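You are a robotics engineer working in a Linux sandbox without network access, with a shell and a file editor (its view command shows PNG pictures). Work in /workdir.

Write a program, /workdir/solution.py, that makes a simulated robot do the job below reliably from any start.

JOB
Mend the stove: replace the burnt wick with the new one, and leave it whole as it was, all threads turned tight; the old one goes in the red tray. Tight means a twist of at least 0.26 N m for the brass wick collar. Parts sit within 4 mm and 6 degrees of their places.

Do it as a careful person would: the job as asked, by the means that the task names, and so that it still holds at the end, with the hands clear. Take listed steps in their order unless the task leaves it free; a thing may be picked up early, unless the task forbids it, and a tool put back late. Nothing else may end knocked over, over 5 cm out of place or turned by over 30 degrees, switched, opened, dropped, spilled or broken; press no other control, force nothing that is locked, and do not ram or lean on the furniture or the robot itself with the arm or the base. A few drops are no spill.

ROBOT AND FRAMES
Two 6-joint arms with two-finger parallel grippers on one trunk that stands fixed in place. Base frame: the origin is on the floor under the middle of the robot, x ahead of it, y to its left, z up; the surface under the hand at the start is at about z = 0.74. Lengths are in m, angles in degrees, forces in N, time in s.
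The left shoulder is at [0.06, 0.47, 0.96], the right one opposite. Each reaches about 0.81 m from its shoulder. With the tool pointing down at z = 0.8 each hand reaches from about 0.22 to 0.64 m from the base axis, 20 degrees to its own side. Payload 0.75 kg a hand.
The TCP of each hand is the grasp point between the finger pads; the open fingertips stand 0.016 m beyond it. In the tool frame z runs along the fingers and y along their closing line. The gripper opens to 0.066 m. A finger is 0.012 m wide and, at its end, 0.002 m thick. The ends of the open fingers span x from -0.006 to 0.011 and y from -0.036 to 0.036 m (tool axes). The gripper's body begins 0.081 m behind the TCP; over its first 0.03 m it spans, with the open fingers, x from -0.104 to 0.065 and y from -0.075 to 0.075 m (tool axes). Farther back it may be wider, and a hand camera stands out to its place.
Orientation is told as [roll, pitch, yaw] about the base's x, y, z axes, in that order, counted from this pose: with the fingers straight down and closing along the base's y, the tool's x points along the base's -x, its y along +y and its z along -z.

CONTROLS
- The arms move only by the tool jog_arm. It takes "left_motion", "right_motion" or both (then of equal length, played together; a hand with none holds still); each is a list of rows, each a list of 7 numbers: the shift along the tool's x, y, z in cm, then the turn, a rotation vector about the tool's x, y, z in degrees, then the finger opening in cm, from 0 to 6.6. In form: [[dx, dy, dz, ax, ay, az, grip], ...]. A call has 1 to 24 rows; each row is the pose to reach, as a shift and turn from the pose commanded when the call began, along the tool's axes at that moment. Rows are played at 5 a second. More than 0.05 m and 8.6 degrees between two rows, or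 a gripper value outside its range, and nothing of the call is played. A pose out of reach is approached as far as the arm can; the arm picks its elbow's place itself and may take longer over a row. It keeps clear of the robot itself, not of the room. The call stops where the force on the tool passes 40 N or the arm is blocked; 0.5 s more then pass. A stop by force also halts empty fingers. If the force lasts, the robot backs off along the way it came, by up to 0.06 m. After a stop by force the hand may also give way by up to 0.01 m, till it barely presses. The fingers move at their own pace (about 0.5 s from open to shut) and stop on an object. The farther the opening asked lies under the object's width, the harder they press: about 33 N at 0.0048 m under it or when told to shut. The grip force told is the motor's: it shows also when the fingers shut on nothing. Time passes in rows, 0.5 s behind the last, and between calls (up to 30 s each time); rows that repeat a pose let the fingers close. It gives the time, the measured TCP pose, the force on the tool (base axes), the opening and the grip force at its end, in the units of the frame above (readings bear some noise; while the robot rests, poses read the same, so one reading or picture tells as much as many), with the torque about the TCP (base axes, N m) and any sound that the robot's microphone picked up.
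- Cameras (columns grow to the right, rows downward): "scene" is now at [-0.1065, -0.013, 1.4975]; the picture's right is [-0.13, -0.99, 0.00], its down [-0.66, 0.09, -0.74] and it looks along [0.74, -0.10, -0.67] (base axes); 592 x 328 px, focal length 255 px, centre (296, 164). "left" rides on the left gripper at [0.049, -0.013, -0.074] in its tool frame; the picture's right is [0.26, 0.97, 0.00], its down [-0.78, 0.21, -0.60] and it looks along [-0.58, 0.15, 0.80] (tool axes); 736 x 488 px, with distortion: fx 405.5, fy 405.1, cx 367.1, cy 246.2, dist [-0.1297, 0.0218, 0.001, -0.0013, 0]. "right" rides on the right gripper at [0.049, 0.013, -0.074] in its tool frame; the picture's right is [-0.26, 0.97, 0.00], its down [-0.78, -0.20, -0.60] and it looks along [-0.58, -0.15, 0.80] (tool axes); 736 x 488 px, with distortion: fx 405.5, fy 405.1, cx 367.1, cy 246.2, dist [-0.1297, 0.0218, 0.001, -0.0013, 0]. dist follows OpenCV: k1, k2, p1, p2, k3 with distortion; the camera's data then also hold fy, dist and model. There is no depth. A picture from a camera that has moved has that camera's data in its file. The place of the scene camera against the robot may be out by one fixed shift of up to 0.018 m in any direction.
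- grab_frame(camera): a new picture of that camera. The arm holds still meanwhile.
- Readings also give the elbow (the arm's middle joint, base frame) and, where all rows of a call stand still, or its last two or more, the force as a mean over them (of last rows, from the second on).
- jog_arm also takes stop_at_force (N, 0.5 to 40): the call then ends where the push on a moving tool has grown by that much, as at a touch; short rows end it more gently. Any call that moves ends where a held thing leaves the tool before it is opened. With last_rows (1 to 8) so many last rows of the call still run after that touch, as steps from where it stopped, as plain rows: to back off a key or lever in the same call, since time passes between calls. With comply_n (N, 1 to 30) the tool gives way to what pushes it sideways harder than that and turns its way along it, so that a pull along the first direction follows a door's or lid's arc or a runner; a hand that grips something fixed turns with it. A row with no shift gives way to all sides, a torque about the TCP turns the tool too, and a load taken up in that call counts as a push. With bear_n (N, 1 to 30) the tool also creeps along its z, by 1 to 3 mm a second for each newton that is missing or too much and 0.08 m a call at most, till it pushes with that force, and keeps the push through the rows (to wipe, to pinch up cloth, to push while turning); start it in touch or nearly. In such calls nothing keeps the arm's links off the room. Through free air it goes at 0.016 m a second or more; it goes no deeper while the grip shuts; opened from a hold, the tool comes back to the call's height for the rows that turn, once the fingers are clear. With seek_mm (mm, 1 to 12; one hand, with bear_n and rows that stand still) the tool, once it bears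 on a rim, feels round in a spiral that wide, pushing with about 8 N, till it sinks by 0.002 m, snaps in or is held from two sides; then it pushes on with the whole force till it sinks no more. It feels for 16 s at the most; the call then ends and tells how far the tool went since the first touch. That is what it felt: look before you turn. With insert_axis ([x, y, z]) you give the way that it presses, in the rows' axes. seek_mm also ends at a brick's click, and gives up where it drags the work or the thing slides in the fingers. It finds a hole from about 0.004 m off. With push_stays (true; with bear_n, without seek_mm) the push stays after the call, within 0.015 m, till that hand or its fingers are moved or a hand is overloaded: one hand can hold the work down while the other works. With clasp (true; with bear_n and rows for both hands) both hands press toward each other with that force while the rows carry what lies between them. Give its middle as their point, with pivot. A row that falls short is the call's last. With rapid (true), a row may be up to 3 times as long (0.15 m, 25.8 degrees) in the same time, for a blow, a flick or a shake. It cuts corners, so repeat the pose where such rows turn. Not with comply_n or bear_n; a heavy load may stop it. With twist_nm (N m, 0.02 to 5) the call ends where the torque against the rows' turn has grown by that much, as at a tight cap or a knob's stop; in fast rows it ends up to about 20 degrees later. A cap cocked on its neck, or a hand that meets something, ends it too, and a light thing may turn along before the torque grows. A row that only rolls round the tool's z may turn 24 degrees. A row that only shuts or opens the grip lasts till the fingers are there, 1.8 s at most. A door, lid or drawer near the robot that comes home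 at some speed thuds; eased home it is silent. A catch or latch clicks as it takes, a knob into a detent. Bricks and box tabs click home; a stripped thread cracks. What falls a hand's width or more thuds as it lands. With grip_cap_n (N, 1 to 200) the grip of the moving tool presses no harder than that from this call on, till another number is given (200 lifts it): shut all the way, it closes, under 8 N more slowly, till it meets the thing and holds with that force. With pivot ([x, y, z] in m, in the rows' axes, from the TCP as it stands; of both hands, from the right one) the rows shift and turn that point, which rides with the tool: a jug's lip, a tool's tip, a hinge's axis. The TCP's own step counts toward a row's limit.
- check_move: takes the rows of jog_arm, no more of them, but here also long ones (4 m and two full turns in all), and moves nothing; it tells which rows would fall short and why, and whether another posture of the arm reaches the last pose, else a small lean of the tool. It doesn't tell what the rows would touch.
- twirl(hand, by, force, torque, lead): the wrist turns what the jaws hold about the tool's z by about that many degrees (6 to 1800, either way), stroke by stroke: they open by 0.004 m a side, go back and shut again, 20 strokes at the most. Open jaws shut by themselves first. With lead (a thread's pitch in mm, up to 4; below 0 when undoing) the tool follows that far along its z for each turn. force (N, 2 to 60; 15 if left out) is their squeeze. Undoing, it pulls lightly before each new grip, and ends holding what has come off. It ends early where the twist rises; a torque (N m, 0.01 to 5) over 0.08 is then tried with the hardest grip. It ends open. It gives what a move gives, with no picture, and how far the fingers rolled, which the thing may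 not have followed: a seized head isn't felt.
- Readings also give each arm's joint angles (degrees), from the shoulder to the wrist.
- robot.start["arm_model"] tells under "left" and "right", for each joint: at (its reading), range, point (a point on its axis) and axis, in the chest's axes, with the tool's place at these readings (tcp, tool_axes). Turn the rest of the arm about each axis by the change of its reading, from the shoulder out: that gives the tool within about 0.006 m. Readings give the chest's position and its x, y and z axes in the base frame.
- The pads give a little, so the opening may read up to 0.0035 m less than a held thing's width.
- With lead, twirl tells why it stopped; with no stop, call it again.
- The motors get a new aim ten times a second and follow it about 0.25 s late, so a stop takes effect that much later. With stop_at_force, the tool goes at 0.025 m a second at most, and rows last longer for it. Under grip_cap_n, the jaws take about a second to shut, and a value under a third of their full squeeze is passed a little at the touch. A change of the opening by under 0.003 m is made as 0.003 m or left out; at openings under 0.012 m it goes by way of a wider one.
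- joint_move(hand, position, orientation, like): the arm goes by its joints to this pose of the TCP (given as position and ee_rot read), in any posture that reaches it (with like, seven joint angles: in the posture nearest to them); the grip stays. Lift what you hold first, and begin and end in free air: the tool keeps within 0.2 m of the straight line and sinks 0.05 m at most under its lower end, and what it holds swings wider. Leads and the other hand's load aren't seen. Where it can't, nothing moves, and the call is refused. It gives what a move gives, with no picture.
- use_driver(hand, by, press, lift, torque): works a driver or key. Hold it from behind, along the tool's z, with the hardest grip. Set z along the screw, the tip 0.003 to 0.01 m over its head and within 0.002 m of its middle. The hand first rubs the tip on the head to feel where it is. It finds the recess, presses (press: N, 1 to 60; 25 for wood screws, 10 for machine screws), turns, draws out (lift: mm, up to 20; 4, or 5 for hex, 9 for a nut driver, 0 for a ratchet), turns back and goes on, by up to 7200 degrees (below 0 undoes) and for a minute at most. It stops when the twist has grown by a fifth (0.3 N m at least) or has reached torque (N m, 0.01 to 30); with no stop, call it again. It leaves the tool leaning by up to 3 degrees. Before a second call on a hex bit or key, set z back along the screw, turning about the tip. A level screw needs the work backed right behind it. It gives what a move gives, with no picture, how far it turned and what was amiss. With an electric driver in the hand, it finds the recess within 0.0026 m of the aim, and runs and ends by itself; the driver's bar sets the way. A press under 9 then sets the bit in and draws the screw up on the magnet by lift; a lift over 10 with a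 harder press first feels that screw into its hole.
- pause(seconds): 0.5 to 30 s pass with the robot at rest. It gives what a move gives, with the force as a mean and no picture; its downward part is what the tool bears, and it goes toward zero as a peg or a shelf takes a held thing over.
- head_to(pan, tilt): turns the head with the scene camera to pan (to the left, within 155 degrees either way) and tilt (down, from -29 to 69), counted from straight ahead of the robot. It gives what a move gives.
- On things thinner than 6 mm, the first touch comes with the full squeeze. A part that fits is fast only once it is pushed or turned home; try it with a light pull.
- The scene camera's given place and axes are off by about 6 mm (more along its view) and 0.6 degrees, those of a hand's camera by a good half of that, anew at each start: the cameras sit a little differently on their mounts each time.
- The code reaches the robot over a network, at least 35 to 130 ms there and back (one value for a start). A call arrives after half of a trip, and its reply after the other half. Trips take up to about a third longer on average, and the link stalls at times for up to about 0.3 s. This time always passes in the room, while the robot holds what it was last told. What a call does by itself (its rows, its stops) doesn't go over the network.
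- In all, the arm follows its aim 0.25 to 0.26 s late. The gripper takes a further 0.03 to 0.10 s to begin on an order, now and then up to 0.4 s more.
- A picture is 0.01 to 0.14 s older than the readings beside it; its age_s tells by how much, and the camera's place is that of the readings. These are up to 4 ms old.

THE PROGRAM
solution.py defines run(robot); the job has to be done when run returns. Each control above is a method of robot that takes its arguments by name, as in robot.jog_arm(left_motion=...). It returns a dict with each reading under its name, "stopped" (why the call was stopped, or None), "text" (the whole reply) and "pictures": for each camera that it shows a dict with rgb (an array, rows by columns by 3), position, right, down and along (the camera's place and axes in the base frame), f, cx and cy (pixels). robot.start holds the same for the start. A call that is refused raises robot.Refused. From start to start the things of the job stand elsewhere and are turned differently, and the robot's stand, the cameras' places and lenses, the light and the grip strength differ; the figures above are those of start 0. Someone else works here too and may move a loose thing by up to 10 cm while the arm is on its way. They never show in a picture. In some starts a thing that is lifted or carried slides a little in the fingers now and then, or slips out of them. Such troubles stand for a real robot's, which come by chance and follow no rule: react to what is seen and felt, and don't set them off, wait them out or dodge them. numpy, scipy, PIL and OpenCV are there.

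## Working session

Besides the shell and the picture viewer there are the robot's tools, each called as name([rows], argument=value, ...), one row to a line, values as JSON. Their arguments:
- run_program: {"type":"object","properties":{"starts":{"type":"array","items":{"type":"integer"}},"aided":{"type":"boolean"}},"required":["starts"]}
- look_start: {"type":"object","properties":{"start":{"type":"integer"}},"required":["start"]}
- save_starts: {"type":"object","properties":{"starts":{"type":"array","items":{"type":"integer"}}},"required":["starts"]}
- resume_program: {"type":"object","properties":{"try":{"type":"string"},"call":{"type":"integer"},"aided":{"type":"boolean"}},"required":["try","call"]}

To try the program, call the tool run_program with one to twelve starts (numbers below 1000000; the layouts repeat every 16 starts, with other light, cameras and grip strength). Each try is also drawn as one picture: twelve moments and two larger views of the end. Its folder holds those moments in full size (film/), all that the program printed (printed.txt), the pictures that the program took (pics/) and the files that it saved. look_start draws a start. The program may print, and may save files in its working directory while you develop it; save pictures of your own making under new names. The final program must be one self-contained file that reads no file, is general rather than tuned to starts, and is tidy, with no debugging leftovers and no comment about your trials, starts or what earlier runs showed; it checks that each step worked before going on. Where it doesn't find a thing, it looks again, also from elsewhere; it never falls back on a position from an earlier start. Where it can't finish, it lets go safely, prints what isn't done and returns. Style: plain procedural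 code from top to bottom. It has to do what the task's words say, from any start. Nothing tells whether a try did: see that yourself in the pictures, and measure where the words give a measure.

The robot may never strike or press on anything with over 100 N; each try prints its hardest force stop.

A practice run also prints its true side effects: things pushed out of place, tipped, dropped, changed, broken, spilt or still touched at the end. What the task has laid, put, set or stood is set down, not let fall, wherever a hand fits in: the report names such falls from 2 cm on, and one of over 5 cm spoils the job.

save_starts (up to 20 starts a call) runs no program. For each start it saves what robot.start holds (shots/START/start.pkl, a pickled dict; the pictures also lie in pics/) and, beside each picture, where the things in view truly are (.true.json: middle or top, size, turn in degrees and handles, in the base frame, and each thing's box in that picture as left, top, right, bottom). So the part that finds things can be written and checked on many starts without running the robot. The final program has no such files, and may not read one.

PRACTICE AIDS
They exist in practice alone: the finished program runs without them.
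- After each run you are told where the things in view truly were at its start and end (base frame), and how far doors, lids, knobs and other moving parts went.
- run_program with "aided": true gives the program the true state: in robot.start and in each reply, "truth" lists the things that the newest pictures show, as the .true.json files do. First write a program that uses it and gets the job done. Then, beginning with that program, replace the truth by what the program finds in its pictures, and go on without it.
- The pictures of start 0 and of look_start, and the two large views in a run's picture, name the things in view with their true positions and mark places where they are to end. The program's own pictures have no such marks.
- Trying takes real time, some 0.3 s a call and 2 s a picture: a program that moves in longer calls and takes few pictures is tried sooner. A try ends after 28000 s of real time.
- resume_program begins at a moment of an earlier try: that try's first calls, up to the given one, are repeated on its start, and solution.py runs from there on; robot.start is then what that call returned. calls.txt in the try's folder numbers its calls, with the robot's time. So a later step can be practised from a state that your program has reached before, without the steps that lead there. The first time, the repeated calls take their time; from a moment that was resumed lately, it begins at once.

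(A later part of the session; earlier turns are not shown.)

View /workdir/pics/m.png

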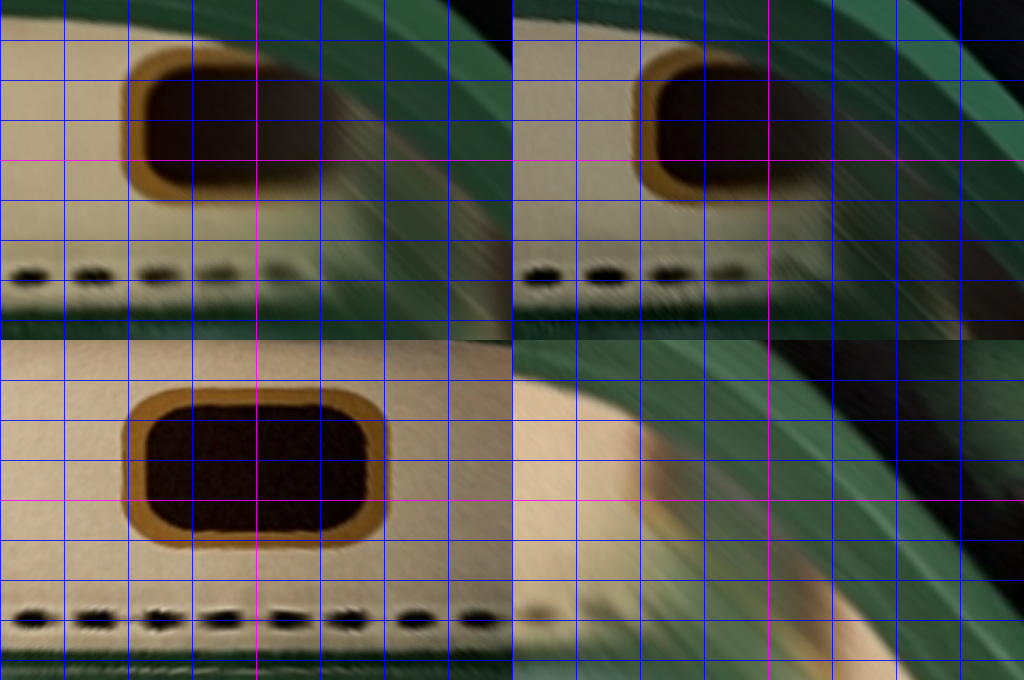

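```bash
cd /workdir; wc -l src/*.py; cat src/10_head.py src/20_vis.py
```

```text
   32 src/10_head.py
  302 src/20_vis.py
  115 src/30_things.py
   43 src/40_kin.py
  283 src/50_move.py
  367 src/60_see.py
  290 src/70_carry.py
  191 src/80_job.py
 1623 total
"""Replaces the wick of a paraffin stove.

The stove and its parts are found by laying the edges of solid models on the camera pictures. The arm
is calibrated on the stove, and every grasp and every fit is aimed by a fresh look of the hand camera.
"""
import cv2
import numpy as np
from numpy.linalg import inv, norm
from scipy.ndimage import maximum_filter
from scipy.optimize import least_squares
from scipy.spatial import ConvexHull
from scipy.spatial.transform import Rotation


class Record:
    """A bundle of named values."""

    def __init__(self, **values):
        vars(self).update(values)


class Trouble(Exception):
    """A step that did not work and may be tried again."""


class GiveUp(Exception):
    """Something that keeps the job from being finished."""


world = Record()


# ---------------------------------------------------------------- poses

def pose(position=(0, 0, 0), turn=(0, 0, 0)):
    """4x4 pose from a position and a rotation (matrix, or rotation vector in degrees)."""
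    out = np.eye(4)
    turn = np.asarray(turn, float)
    out[:3, :3] = turn if turn.ndim == 2 else Rotation.from_rotvec(turn, degrees=True).as_matrix()
    out[:3, 3] = position
    return out


def apply(frame, points):
    return np.asarray(points, float) @ frame[:3, :3].T + frame[:3, 3]


def turn_of(frame):
    return Rotation.from_matrix(frame[:3, :3]).as_rotvec(degrees=True)


def unit(vectors):
    return vectors / (norm(vectors, axis=-1, keepdims=True) + 1e-12)


def raised(frame, height):
    return pose((0, 0, height)) @ frame


def spun(frame, degrees):
    return frame @ pose(turn=(0, 0, degrees))


def tilt_of(frame):
    return np.degrees(np.arccos(np.clip(frame[2, 2], -1, 1)))


def bearing(vector):
    return np.degrees(np.arctan2(vector[1], vector[0]))


def toward(degrees):
    return np.array([np.cos(np.radians(degrees)), np.sin(np.radians(degrees)), 0])


def gap_between(frame, goal):
    """Shift (m) and turn (degrees) that take frame to goal, in the base's axes."""
    return goal[:3, 3] - frame[:3, 3], turn_of(goal @ inv(frame))


# ---------------------------------------------------------------- solids

COLOURS = dict(table=(135, 135, 135), green=(78, 145, 112), cream=(200, 190, 160), black=(26, 26, 28),
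               brass=(165, 120, 40), steel=(125, 125, 128), iron=(95, 88, 85), white=(250, 245, 235),
               red=(150, 25, 20), brown=(85, 50, 30), pit=(20, 18, 15), unknown=(np.nan,) * 3)


def turned(*profile, at=np.eye(4)):
    """Solid of revolution from (radius mm, height mm, colour of the face up to the next point)."""
    points = np.array([p[:2] for p in profile], float) / 1000
    step, level = np.diff(points, axis=0), (points[:, 1].min() + points[:, 1].max()) / 2
    return dict(at=at, points=points, normals=unit(np.c_[step[:, 1], -step[:, 0]]),
                middle=(0, 0, level), size=norm(points - (0, level), axis=1).max(),
                colours=np.array([COLOURS[p[2]] for p in profile[:-1]], float))


def hull(corners, colour, at=np.eye(4)):
    """Convex solid from its corners in mm."""
    shape = ConvexHull(np.array(corners, float) / 1000)
    edges = sorted(tuple(np.intersect1d(shape.simplices[a], shape.simplices[b]))
                   for a in range(len(shape.simplices)) for b in shape.neighbors[a]
                   if a < b and shape.equations[a, :3] @ shape.equations[b, :3] < 0.99)
    middle = shape.points.mean(0)
    return dict(at=at, planes=np.unique(shape.equations.round(7), axis=0), edges=shape.points[np.array(edges)],
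                middle=middle, size=norm(shape.points - middle, axis=1).max(), colour=np.array(COLOURS[colour], float))


def box(xs, ys, zs, colour, at=np.eye(4)):
    return hull([(x, y, z) for x in xs for y in ys for z in zs], colour, at)


def moved(frame, solids):
    return [dict(solid, at=frame @ solid['at']) for solid in solids]


def hit_turned(solid, eye, rays):
    """Depth, normal and colour where rays meet a solid of revolution, in its own frame."""
    (r0, z0), (r1, z1) = solid['points'][:-1].T, solid['points'][1:].T
    dx, dy, dz = rays.T[:, :, None]
    flat = np.abs(z1 - z0) < 1e-6
    slope = (r1 - r0) / np.where(flat, 1, z1 - z0)
    reach = r0 + slope * (eye[2] - z0)
    a = dx * dx + dy * dy - (slope * dz) ** 2
    b = eye[0] * dx + eye[1] * dy - reach * slope * dz
    c = eye[0] ** 2 + eye[1] ** 2 - reach ** 2
    with np.errstate(invalid='ignore', divide='ignore'):
        root = np.sqrt(b * b - a * c)
        depths = np.full(a.shape, np.inf)
        for t in ((-b - root) / a, (-b + root) / a):
            z = eye[2] + t * dz
            depths = np.where(~flat & (t > 0) & (t < depths) & ((z - z0) * (z - z1) <= 0), t, depths)
        t = (z0 - eye[2]) / dz
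        r = np.hypot(eye[0] + t * dx, eye[1] + t * dy)
        depths = np.where(flat & (t > 0) & ((r - r0) * (r - r1) <= 0), t, depths)
    face, depth = depths.argmin(1), depths.min(1)
    outward = unit((eye + np.minimum(depth, 9)[:, None] * rays)[:, :2])
    normals = solid['normals'][face]
    return depth, np.c_[outward * normals[:, :1], normals[:, 1]], solid['colours'][face]


def hit_hull(solid, eye, rays):
    """Depth, normal and colour where rays meet a convex solid, in its own frame."""
    planes = solid['planes']
    rate = rays @ planes[:, :3].T
    t = -(planes[:, :3] @ eye + planes[:, 3]) / np.where(np.abs(rate) < 1e-9, 1e-9, rate)
    entries = np.where(rate < 0, t, -np.inf)
    enter, leave = entries.max(1), np.where(rate >= 0, t, np.inf).min(1)
    depth = np.where((enter < leave) & (leave > 0), np.maximum(enter, 0), np.inf)
    return depth, planes[entries.argmax(1), :3], np.tile(solid['colour'], (len(rays), 1))


def cast(solids, rays, up):
    """Depth and shaded colour seen along rays; solids, rays and up are in the camera's frame."""
    depth = np.full(len(rays), np.inf)
    colour = np.tile(np.array(COLOURS['table'], float), (len(rays), 1))
    directions = unit(rays)
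    for solid in solids:
        axes, middle = solid['at'][:3, :3], apply(solid['at'], solid['middle'])
        near = np.flatnonzero(middle @ middle - (directions @ middle) ** 2 < solid['size'] ** 2)
        if len(near):
            hit = hit_turned if 'points' in solid else hit_hull
            d, normals, c = hit(solid, -solid['at'][:3, 3] @ axes, rays[near] @ axes)
            nearer = d < depth[near]
            depth[near[nearer]] = d[nearer]
            colour[near[nearer]] = (c * (0.65 + 0.35 * (normals @ (up @ axes)))[:, None])[nearer]
    return depth, colour


def edge_points(solid, spacing):
    """Points and tangents on a solid's creases and outline, about `spacing` radians of view apart."""
    frame = solid['at']
    eye = -frame[:3, 3] @ frame[:3, :3]
    points, tangents, lines = [], [], list(solid.get('edges', []))
    if 'points' in solid:
        for r, z in dict.fromkeys(map(tuple, solid['points'])):
            if r > 0:
                count = int(np.clip(2 * np.pi * r / (spacing * norm(eye - (0, 0, z))), 16, 200))
                angle = np.arange(count) * 2 * np.pi / count
                points.append(np.c_[r * np.cos(angle), r * np.sin(angle), np.full(count, z)])
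                tangents.append(np.c_[-np.sin(angle), np.cos(angle), np.zeros(count)])
        for (r0, z0), (r1, z1), (nr, nz) in zip(solid['points'], solid['points'][1:], solid['normals']):
            cosine = (nr * r0 + nz * (z0 - eye[2])) / (nr * norm(eye[:2]) + 1e-12)
            if abs(cosine) < 1:
                for angle in np.arctan2(eye[1], eye[0]) + np.array([-1, 1]) * np.arccos(cosine):
                    lines.append(np.array([[r * np.cos(angle), r * np.sin(angle), z] for r, z in ((r0, z0), (r1, z1))]))
    for a, b in lines:
        across = norm(np.cross(unit(a - eye), unit(b - eye)))
        count = int(round(across / spacing))
        if count:
            points.append(a + (b - a) * ((np.arange(count) + 0.5) / count)[:, None])
            tangents.append(np.tile(unit(b - a), (count, 1)))
    if not points:
        return np.zeros((0, 3)), np.zeros((0, 3))
    return apply(frame, np.vstack(points)), np.vstack(tangents) @ frame[:3, :3].T


# ---------------------------------------------------------------- pictures

OPPONENT = np.array([[1 / 3, 1 / 3, 1 / 3], [-1.2, 1.2, 0], [0.6, 0.6, -1.2]])


def prepare(picture):
    """Adds the lens data and colour gradients that edge fitting needs."""
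    rgb = np.asarray(picture['rgb'], np.float32)
    view = dict(rgb=rgb, focal=np.array([picture['f'], picture.get('fy', picture['f'])]),
                centre=np.array([picture['cx'], picture['cy']]), dist=np.array(picture.get('dist', np.zeros(5)), float))
    light = cv2.GaussianBlur(rgb.mean(2), (0, 0), 8)[..., None] + 0.25 * np.percentile(rgb, 75)
    for name, blur in (('fine', 0.9), ('coarse', 2.2)):
        smooth = cv2.GaussianBlur(rgb, (0, 0), blur) @ OPPONENT.T.astype(np.float32)
        view[name] = [g * (2.5 * blur + 1) / light for g in np.gradient(smooth, axis=(1, 0))]
    return view


def project(view, points):
    xy = points[..., :2] / np.maximum(points[..., 2:], 1e-3)
    x, y = xy[..., 0], xy[..., 1]
    k1, k2, p1, p2, k3 = view['dist']
    rr = np.minimum(x * x + y * y, 2.5)
    radial = 1 + rr * (k1 + rr * (k2 + rr * k3))
    bent = np.stack([x * radial + 2 * p1 * x * y + p2 * (rr + 2 * x * x),
                     y * radial + 2 * p2 * x * y + p1 * (rr + 2 * y * y)], -1)
    return bent * view['focal'] + view['centre']


def in_picture(view, pixels, margin=3):
    height, width = view['rgb'].shape[:2]
    return ((pixels > margin) & (pixels < np.array([width, height]) - 1 - margin)).all(-1)


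def visible_edges(view, solids, others, up, gap=7):
    """The edge points of solids that should show: 3D point, normal in the picture, expected colour step."""
    found = [edge_points(solid, gap / view['focal'][0]) for solid in solids]
    points, tangents = (np.vstack(part) for part in zip(*found))
    pixels = project(view, points)
    keep = in_picture(view, pixels) & (points[:, 2] > 0.02)
    points, tangents, pixels = points[keep], tangents[keep], pixels[keep]
    normals = unit(project(view, points + 1e-4 * tangents) - pixels) @ [[0, 1], [-1, 0]]
    rays = points / points[:, 2:]
    aside = np.c_[normals * np.minimum(1.2 / view['focal'], 0.0012 / points[:, 2:]), np.zeros(len(points))]
    keep = cast(solids + others, rays, up)[0] > points[:, 2] - 0.0015
    points, normals, rays, aside = points[keep], normals[keep], rays[keep], aside[keep]
    colour = cast(solids + others, np.vstack([rays + aside, rays - aside]), up)[1].reshape(2, -1, 3)
    step = (colour[0] - colour[1]) @ OPPONENT.T / (colour.mean((0, 2)) + 35)[:, None]
    keep = norm(step, axis=1) > 0.2
    return points[keep], normals[keep], unit(step[keep])


def response(view, scale, pixels, normals, steps):
    """How strongly the picture shows the expected colour step across each edge point (rows) at its pixels."""
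    x, y = np.ascontiguousarray(np.moveaxis(pixels, -1, 0), np.float32)
    gx, gy = ((cv2.remap(g, x, y, cv2.INTER_LINEAR) * steps[:, None]).sum(-1) for g in view[scale])
    across = gx * normals[:, :1] + gy * normals[:, 1:]
    along = gy * normals[:, :1] - gx * normals[:, 1:]
    return across - 0.7 * np.abs(along)


def freedoms(frame, shifts, turns):
    """One-sigma displacements (m, degrees) along and about a frame's axes, as twists."""
    axes, origin = frame[:3, :3].T, frame[:3, 3]
    twists = [np.r_[s * axis, 0, 0, 0] for s, axis in zip(np.broadcast_to(shifts, 3), axes) if s]
    twists += [np.radians(s) * np.r_[np.cross(origin, axis), axis]
               for s, axis in zip(np.broadcast_to(turns, 3), axes) if s]
    return np.array(twists).reshape(-1, 6)


def displacement(free, amounts, pivot):
    """The rigid motion that these amounts of the freedoms make, exact at the pivot."""
    twist = amounts @ free
    turn = Rotation.from_rotvec(twist[3:]).as_matrix()
    return pose(pivot + twist[:3] + np.cross(twist[3:], pivot) - turn @ pivot, turn)


def image_motion(view, points, free):
    """Pixels that each point moves per unit of each freedom."""
    shifted = points + 1e-3 * (free[:, None, :3] + np.cross(free[:, None, 3:], points))
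    return np.moveaxis(project(view, shifted) - project(view, points), 0, -1) * 1e3


def refine(view, solids, others, up, free, pivot, amounts, reaches):
    """Pulls the model's edges onto the picture's; gives the amounts, the share that matched and its count."""
    share, count, spread = 0.0, 0, np.eye(len(free))
    for reach in reaches:
        motion = displacement(free, amounts, pivot)
        points, normals, steps = visible_edges(view, moved(motion, solids), others, up)
        if len(points) < 8:
            return amounts, 0.0, 0, spread
        offsets = np.linspace(-reach, reach, 2 * int(max(2 * reach, 6)) + 1)
        pixels = project(view, points)
        profile = response(view, 'coarse' if reach > 7 else 'fine',
                           pixels[:, None] + offsets[:, None] * normals[:, None], normals, steps)
        peaks = np.where((profile[:, 1:-1] >= profile[:, :-2]) & (profile[:, 1:-1] > profile[:, 2:]), profile[:, 1:-1], 0)
        best = (np.sqrt(np.maximum(peaks, 0)) * np.exp(-0.5 * (offsets[1:-1] / reach) ** 2)).argmax(1)
        rows = np.arange(len(points))
        before, at, after = (profile[rows, best + k] for k in range(3))
        between = np.clip(0.5 * (before - after) / np.minimum(before - 2 * at + after, -1e-6), -1, 1)
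        miss = offsets[best + 1] + between * (offsets[1] - offsets[0])
        strength = np.clip((peaks[rows, best] - 0.03) / 0.15, 0, 1)
        slopes = np.einsum('nak,na->nk', image_motion(view, points, free), normals)
        change, width = np.zeros(len(free)), max(0.6, reach / 4)
        for _ in range(6):
            weights = strength / (1 + ((miss - slopes @ change) / width) ** 2) ** 2 / (2 * width) ** 2
            spread = inv(slopes.T @ (weights[:, None] * slopes) + np.eye(len(free)))
            change = spread @ (slopes.T @ (weights * miss) - amounts)
        amounts = amounts + change
        matched = strength * np.exp(-0.5 * ((miss - slopes @ change) / 1.0) ** 2)
        share, count = matched.mean(), matched.sum()
    return amounts, share, count, spread


def fit(view, solids, others, up, free, pivot, tries=3):
    """The displacement within the freedoms that lays the solids on the picture (all in the camera's frame)."""
    points, normals, steps = visible_edges(view, solids, others, up)
    if len(points) < 8:
        return dict(motion=np.eye(4), share=0.0, count=0, amounts=np.zeros(len(free)))
    pick = np.linspace(0, len(points) - 1, min(len(points), 250)).astype(int)
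    points, normals, steps = points[pick], normals[pick], steps[pick]
    slopes = image_motion(view, points, free)
    drift = slopes.mean(0)
    scatter = drift @ drift.T + np.eye(2)
    span = np.clip(3 * np.sqrt(np.diag(scatter)), 3, 110)
    grid = np.stack(np.meshgrid(*(np.arange(-(s // 3), s // 3 + 1) * 3 for s in span)), -1)
    shifts = grid.reshape(-1, 2)
    guesses = shifts @ inv(scatter) @ drift
    pixels = project(view, points)[:, None] + np.einsum('nak,gk->nga', slopes, guesses)
    scores = np.tanh(response(view, 'coarse', pixels, normals, steps) / 0.2).mean(0)
    scores = (scores - 0.004 * (guesses ** 2).sum(1)).reshape(grid.shape[:2])
    tops = np.flatnonzero(scores == maximum_filter(scores, 3))
    results = [refine(view, solids, others, up, free, pivot, guesses[k], (10, 7, 4))
               for k in tops[np.argsort(-scores.ravel()[tops])][:tries]]
    amounts = max(results, key=lambda r: r[1] - 0.002 * r[0] @ r[0])[0]
    amounts, share, count, spread = refine(view, solids, others, up, free, pivot, amounts, (5, 3, 2.5, 2))
    return dict(motion=displacement(free, amounts, pivot), share=share, count=count, amounts=amounts, spread=spread)
```

```bash
cd /workdir; cat src/30_things.py src/40_kin.py
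```

```text
# ---------------------------------------------------------------- the things of the job

# Shapes are in mm, with z up from the tank's foot as the stove stands whole.
TANK = [turned((80, 9, 'green'), (86, 12, 'cream'), (86, 16, 'green'), (85, 17, 'green'), (85, 45, 'green'),
               (81.3, 52, 'green'), (74, 55, 'green'), (63.7, 55, 'green'), (63.7, 63, 'green'), (0, 63)),
        turned((0, 105.3, 'brass'), (10.8, 105.3, 'brass'), (10.8, 109.3, 'brass'), (0, 109.3),
               at=pose((0, 0, 0.0384), (0, -90, 0))),
        turned((0, -7.5, 'brass'), (11.8, -7.5, 'brass'), (11.8, 0, 'brass'), (0, 0),
               at=pose(turn=(0, 0, -55.2)) @ pose((-0.0983, 0, 0.0467), (0, -60, 0)))]
TUBE = [turned((25.4, 63, 'brass'), (25.4, 73.3, 'brass'), (24, 75, 'brass'), (15.3, 75, 'brass'),
               (15.3, 115.3, 'brass'), (12.7, 118, 'brass'), (10, 118, 'brass'), (8.4, 116.5, 'pit'),
               (8.4, 90, 'pit'), (0, 90))]
OLD_WICK = [turned((23.6, 75, 'steel'), (23.6, 80.3, 'steel'), (19.8, 80.3, 'brown'), (19.8, 111.3, 'black'),
                   (19.8, 121, 'black'), (16.3, 121, 'black'), (16.3, 75, 'steel'), (23.6, 75))]
NEW_WICK = [turned((23.6, 75, 'iron'), (23.6, 80.3, 'steel'), (19.9, 80.3, 'white'), (19.9, 121, 'white'),
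                   (16.3, 121, 'iron'), (16.3, 75, 'steel'), (23.6, 75))]
COLLAR = [turned((29, 64, 'brass'), (29, 85, 'brass'), (24.2, 85.8, 'brass'), (24.2, 115, 'brass'),
                 (20.9, 115, 'brown'), (20.9, 82, 'brown'), (26, 82, 'brown'), (26, 64, 'brass'), (29, 64))]
SPREADER = [turned((0, 100.3, 'iron'), (7.4, 100.3, 'iron'), (7.4, 118, 'iron'), (13.4, 118, 'black'),
                   (13.4, 131, 'iron'), (22.5, 131, 'iron'), (22.5, 138, 'iron'), (12, 139.4, 'iron'), (0, 140))]
CONE = [turned((40, 63, 'steel'), (29, 120, 'steel'), (29.1, 145.3, 'steel'), (17.8, 145.3, 'pit'),
               (17.8, 143, 'pit'), (27, 143, 'pit'), (27, 120, 'pit'), (38, 63, 'steel'), (40, 63))]
CHIMNEY = [turned((69.1, 56, 'green'), (69.1, 61.2, 'cream'), (69.1, 141.6, 'green'), (69.1, 146.2, 'cream'),
                  (69.1, 152, 'cream'), (37, 152, 'black'), (37, 163, 'black'), (33.5, 163, 'unknown'),
                  (33.5, 150, 'unknown'), (0, 150))] + [
    box((-6.8, 6.8), (side * 66, side * 101.1), (107, 126.7), 'black') for side in (1, -1)]
PLATE = [turned((38.4, 152, 'green'), (82, 152, 'green'), (82, 172, 'green'), (76.1, 172, 'unknown'),
                (76.1, 159.4, 'unknown'), (72, 159.4, 'green'), (38.4, 159.4, 'green'), (38.4, 152))]
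REST = [turned((75.6, 159, 'black'), (75.6, 165.4, 'black'), (65, 165.4, 'black'), (65, 159))] + [
    box((19.3, 74.2), (-3.8, 3.8), (165.4, 186.4), 'black', pose(turn=(0, 0, 45 + 90 * k))) for k in range(4)]
TRAY = [hull([(sx * (half - cut), sy * (half - 6 + cut), z) for half, z in ((51, 0), (55, 30)) for cut in (0, 6)
              for sx in (1, -1) for sy in (1, -1)], 'red')]


def new_thing(name, solids, foot, top, radius, period=0, floor=0):
    """A thing with its frame in the middle of its foot; it looks the same after `period` degrees (0: round)."""
    return Record(name=name, solids=moved(pose((0, 0, -foot / 1000)), solids), seat=foot / 1000,
                  height=(top - foot) / 1000, radius=radius / 1000, period=period, floor=floor / 1000,
                  frame=np.eye(4), known=False, fallen=False, on=None, guide=None)


def new_part(thing, guide, entry, height, width, opening, out=0, spin=0, squeeze=200, leans=(10, 20, 30, 38, 45)):
    """Adds how a part is fitted and held.

    `guide` centres it on the stove, from `entry` mm above its seat on. The fingers take it at `height`,
    `out` mm from its axis, where it is `width` mm thick; `spin` turns them from closing across the radius.
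    """
    vars(thing).update(guide=guide, entry=entry / 1000, grip_height=height / 1000 - thing.seat, out=out / 1000,
                       width=width / 1000, opening=opening, spin=spin, squeeze=squeeze, leans=leans)
    return thing


def describe_things():
    w = world
    w.tank = new_thing('tank', TANK, 0, 63, 110, period=360)
    w.tube = new_thing('wick tube', TUBE, 63, 118, 26)
    w.tray = new_thing('red tray', TRAY, 0, 30, 74, period=90, floor=4)
    w.old_wick = new_part(new_thing('burnt wick', OLD_WICK, 75, 121, 24), w.tank, 43, 113, 38.6, 5.8, squeeze=20)
    w.new_wick = new_part(new_thing('new wick', NEW_WICK, 75, 121, 24), w.tank, 43, 113, 38.6, 5.8, squeeze=20)
    w.collar = new_part(new_thing('wick collar', COLLAR, 64, 115, 29), w.tank, 39, 106, 46.3, 6.4,
                        leans=(0, 10, 20, 30, 38, 45))
    w.spreader = new_part(new_thing('flame spreader', SPREADER, 100.3, 140, 23), w.tank, 18, 139, 43.7, 6.2)
    w.cone = new_part(new_thing('burner cone', CONE, 63, 145.3, 40), w.tank, 20, 140, 56.6, 6.6, squeeze=20,
                      leans=(15, 25, 35, 45))
    w.chimney = new_part(new_thing('chimney', CHIMNEY, 56, 163, 102, period=180), w.tank, 7, 169, 3.6, 3.0,
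                         out=35, spin=-90, leans=(0,))
    w.plate = new_part(new_thing('top plate', PLATE, 152, 172, 82), w.chimney, 11, 177, 4.8, 3.0,
                       out=79, spin=-90, leans=(0,))
    w.rest = new_part(new_thing('pan rest', REST, 159, 187, 75, period=90), w.plate, 13, 184, 7.7, 3.0,
                      out=32, leans=(0, 10, 20))
    w.covers = [w.spreader, w.cone, w.chimney, w.plate, w.rest]
    w.things = [w.tank, w.tube, w.tray, w.old_wick, w.new_wick, w.collar] + w.covers
    for part in [w.tube, w.old_wick, w.collar] + w.covers:
        part.on, part.frame, part.known = part.guide or w.tank, pose((0, 0, part.seat)), True


def root(thing):
    """The thing at the bottom of the pile that a thing belongs to."""
    return thing if thing.on is None else root(thing.on)


def pile(thing):
    """A thing and all that rests on it."""
    return [thing] + [rider for other in world.things if other.on is thing for rider in pile(other)]


def pile_solids(thing):
    return [solid for other in pile(thing) for solid in moved(inv(thing.frame) @ other.frame, other.solids)]


def shift_pile(thing, frame):
    """Notes a new pose for a thing, taking along what rests on it."""
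    motion = frame @ inv(thing.frame)
    for other in pile(thing):
        other.frame = motion @ other.frame


def middle_of(thing):
    return apply(thing.frame, (0, 0, thing.height / 2))


def extent(thing, frame):
    """The upright cylinder round a thing in this pose: x, y, radius, bottom and top."""
    x, y, z = apply(frame, (0, 0, thing.height / 2))
    along, across = abs(frame[2, 2]), norm(frame[:2, 2])
    half = along * thing.height / 2 + across * thing.radius
    return x, y, np.hypot(thing.radius, across * thing.height / 2), z - half, z + half


def placed_things(without=()):
    """The things whose places are known and that are in no hand."""
    held = [arm.held for arm in world.arms.values()]
    return [thing for thing in world.things if root(thing).known and thing not in held and thing not in without]


# ---------------------------------------------------------------- arm model

STRAIGHT_ELBOW = 13.0


def arm_chain(start, hand):
    """The six joints' axes and the tool's pose at one set of joint angles, in the base frame."""
    model = start['arm_model'][hand]
    chest = pose(start['chest position'], Rotation.from_matrix(np.transpose(start['chest axes'])).as_matrix())
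    real = [k for k, axis in enumerate(model['axis']) if norm(axis) > 0.5]
    tcp = pose(model['tcp'], Rotation.from_matrix(np.transpose(model['tool_axes'])).as_matrix())
    return dict(real=real, at=np.array(model['at'])[real], range=np.array(model['range'])[real],
                points=apply(chest, np.array(model['point'])[real]),
                axes=unit(np.array(model['axis'])[real]) @ chest[:3, :3].T, tool=chest @ tcp)


def forward(chain, angles):
    """The tool's pose at these joint angles, with each joint's point and axis there."""
    turns = Rotation.from_rotvec(chain['axes'] * (angles - chain['at'])[:, None], degrees=True).as_matrix()
    frame, points, axes = np.eye(4), [], []
    for point, axis, turn in zip(chain['points'], chain['axes'], turns):
        points.append(apply(frame, point))
        axes.append(frame[:3, :3] @ axis)
        frame = frame @ pose(point - turn @ point, turn)
    return frame @ chain['tool'], np.array(points), np.array(axes)


def inverse(chain, goal, angles):
    """Joint angles near the given ones that put the tool at goal; None if there are none."""
    angles = np.array(angles, float)
    for _ in range(30):
        frame, points, axes = forward(chain, angles)
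        shift, turn = gap_between(frame, goal)
        if norm(shift) < 2e-5 and norm(turn) < 0.01:
            return angles
        slopes = np.c_[np.cross(axes, frame[:3, 3] - points), 0.2 * axes].T
        step = np.degrees(np.linalg.solve(slopes.T @ slopes + 1e-6 * np.eye(6),
                                          slopes.T @ np.r_[shift, 0.2 * np.radians(turn)]))
        angles += step * min(1, 15 / np.abs(step).max())
        angles[2] = max(angles[2], STRAIGHT_ELBOW)
    return None
```

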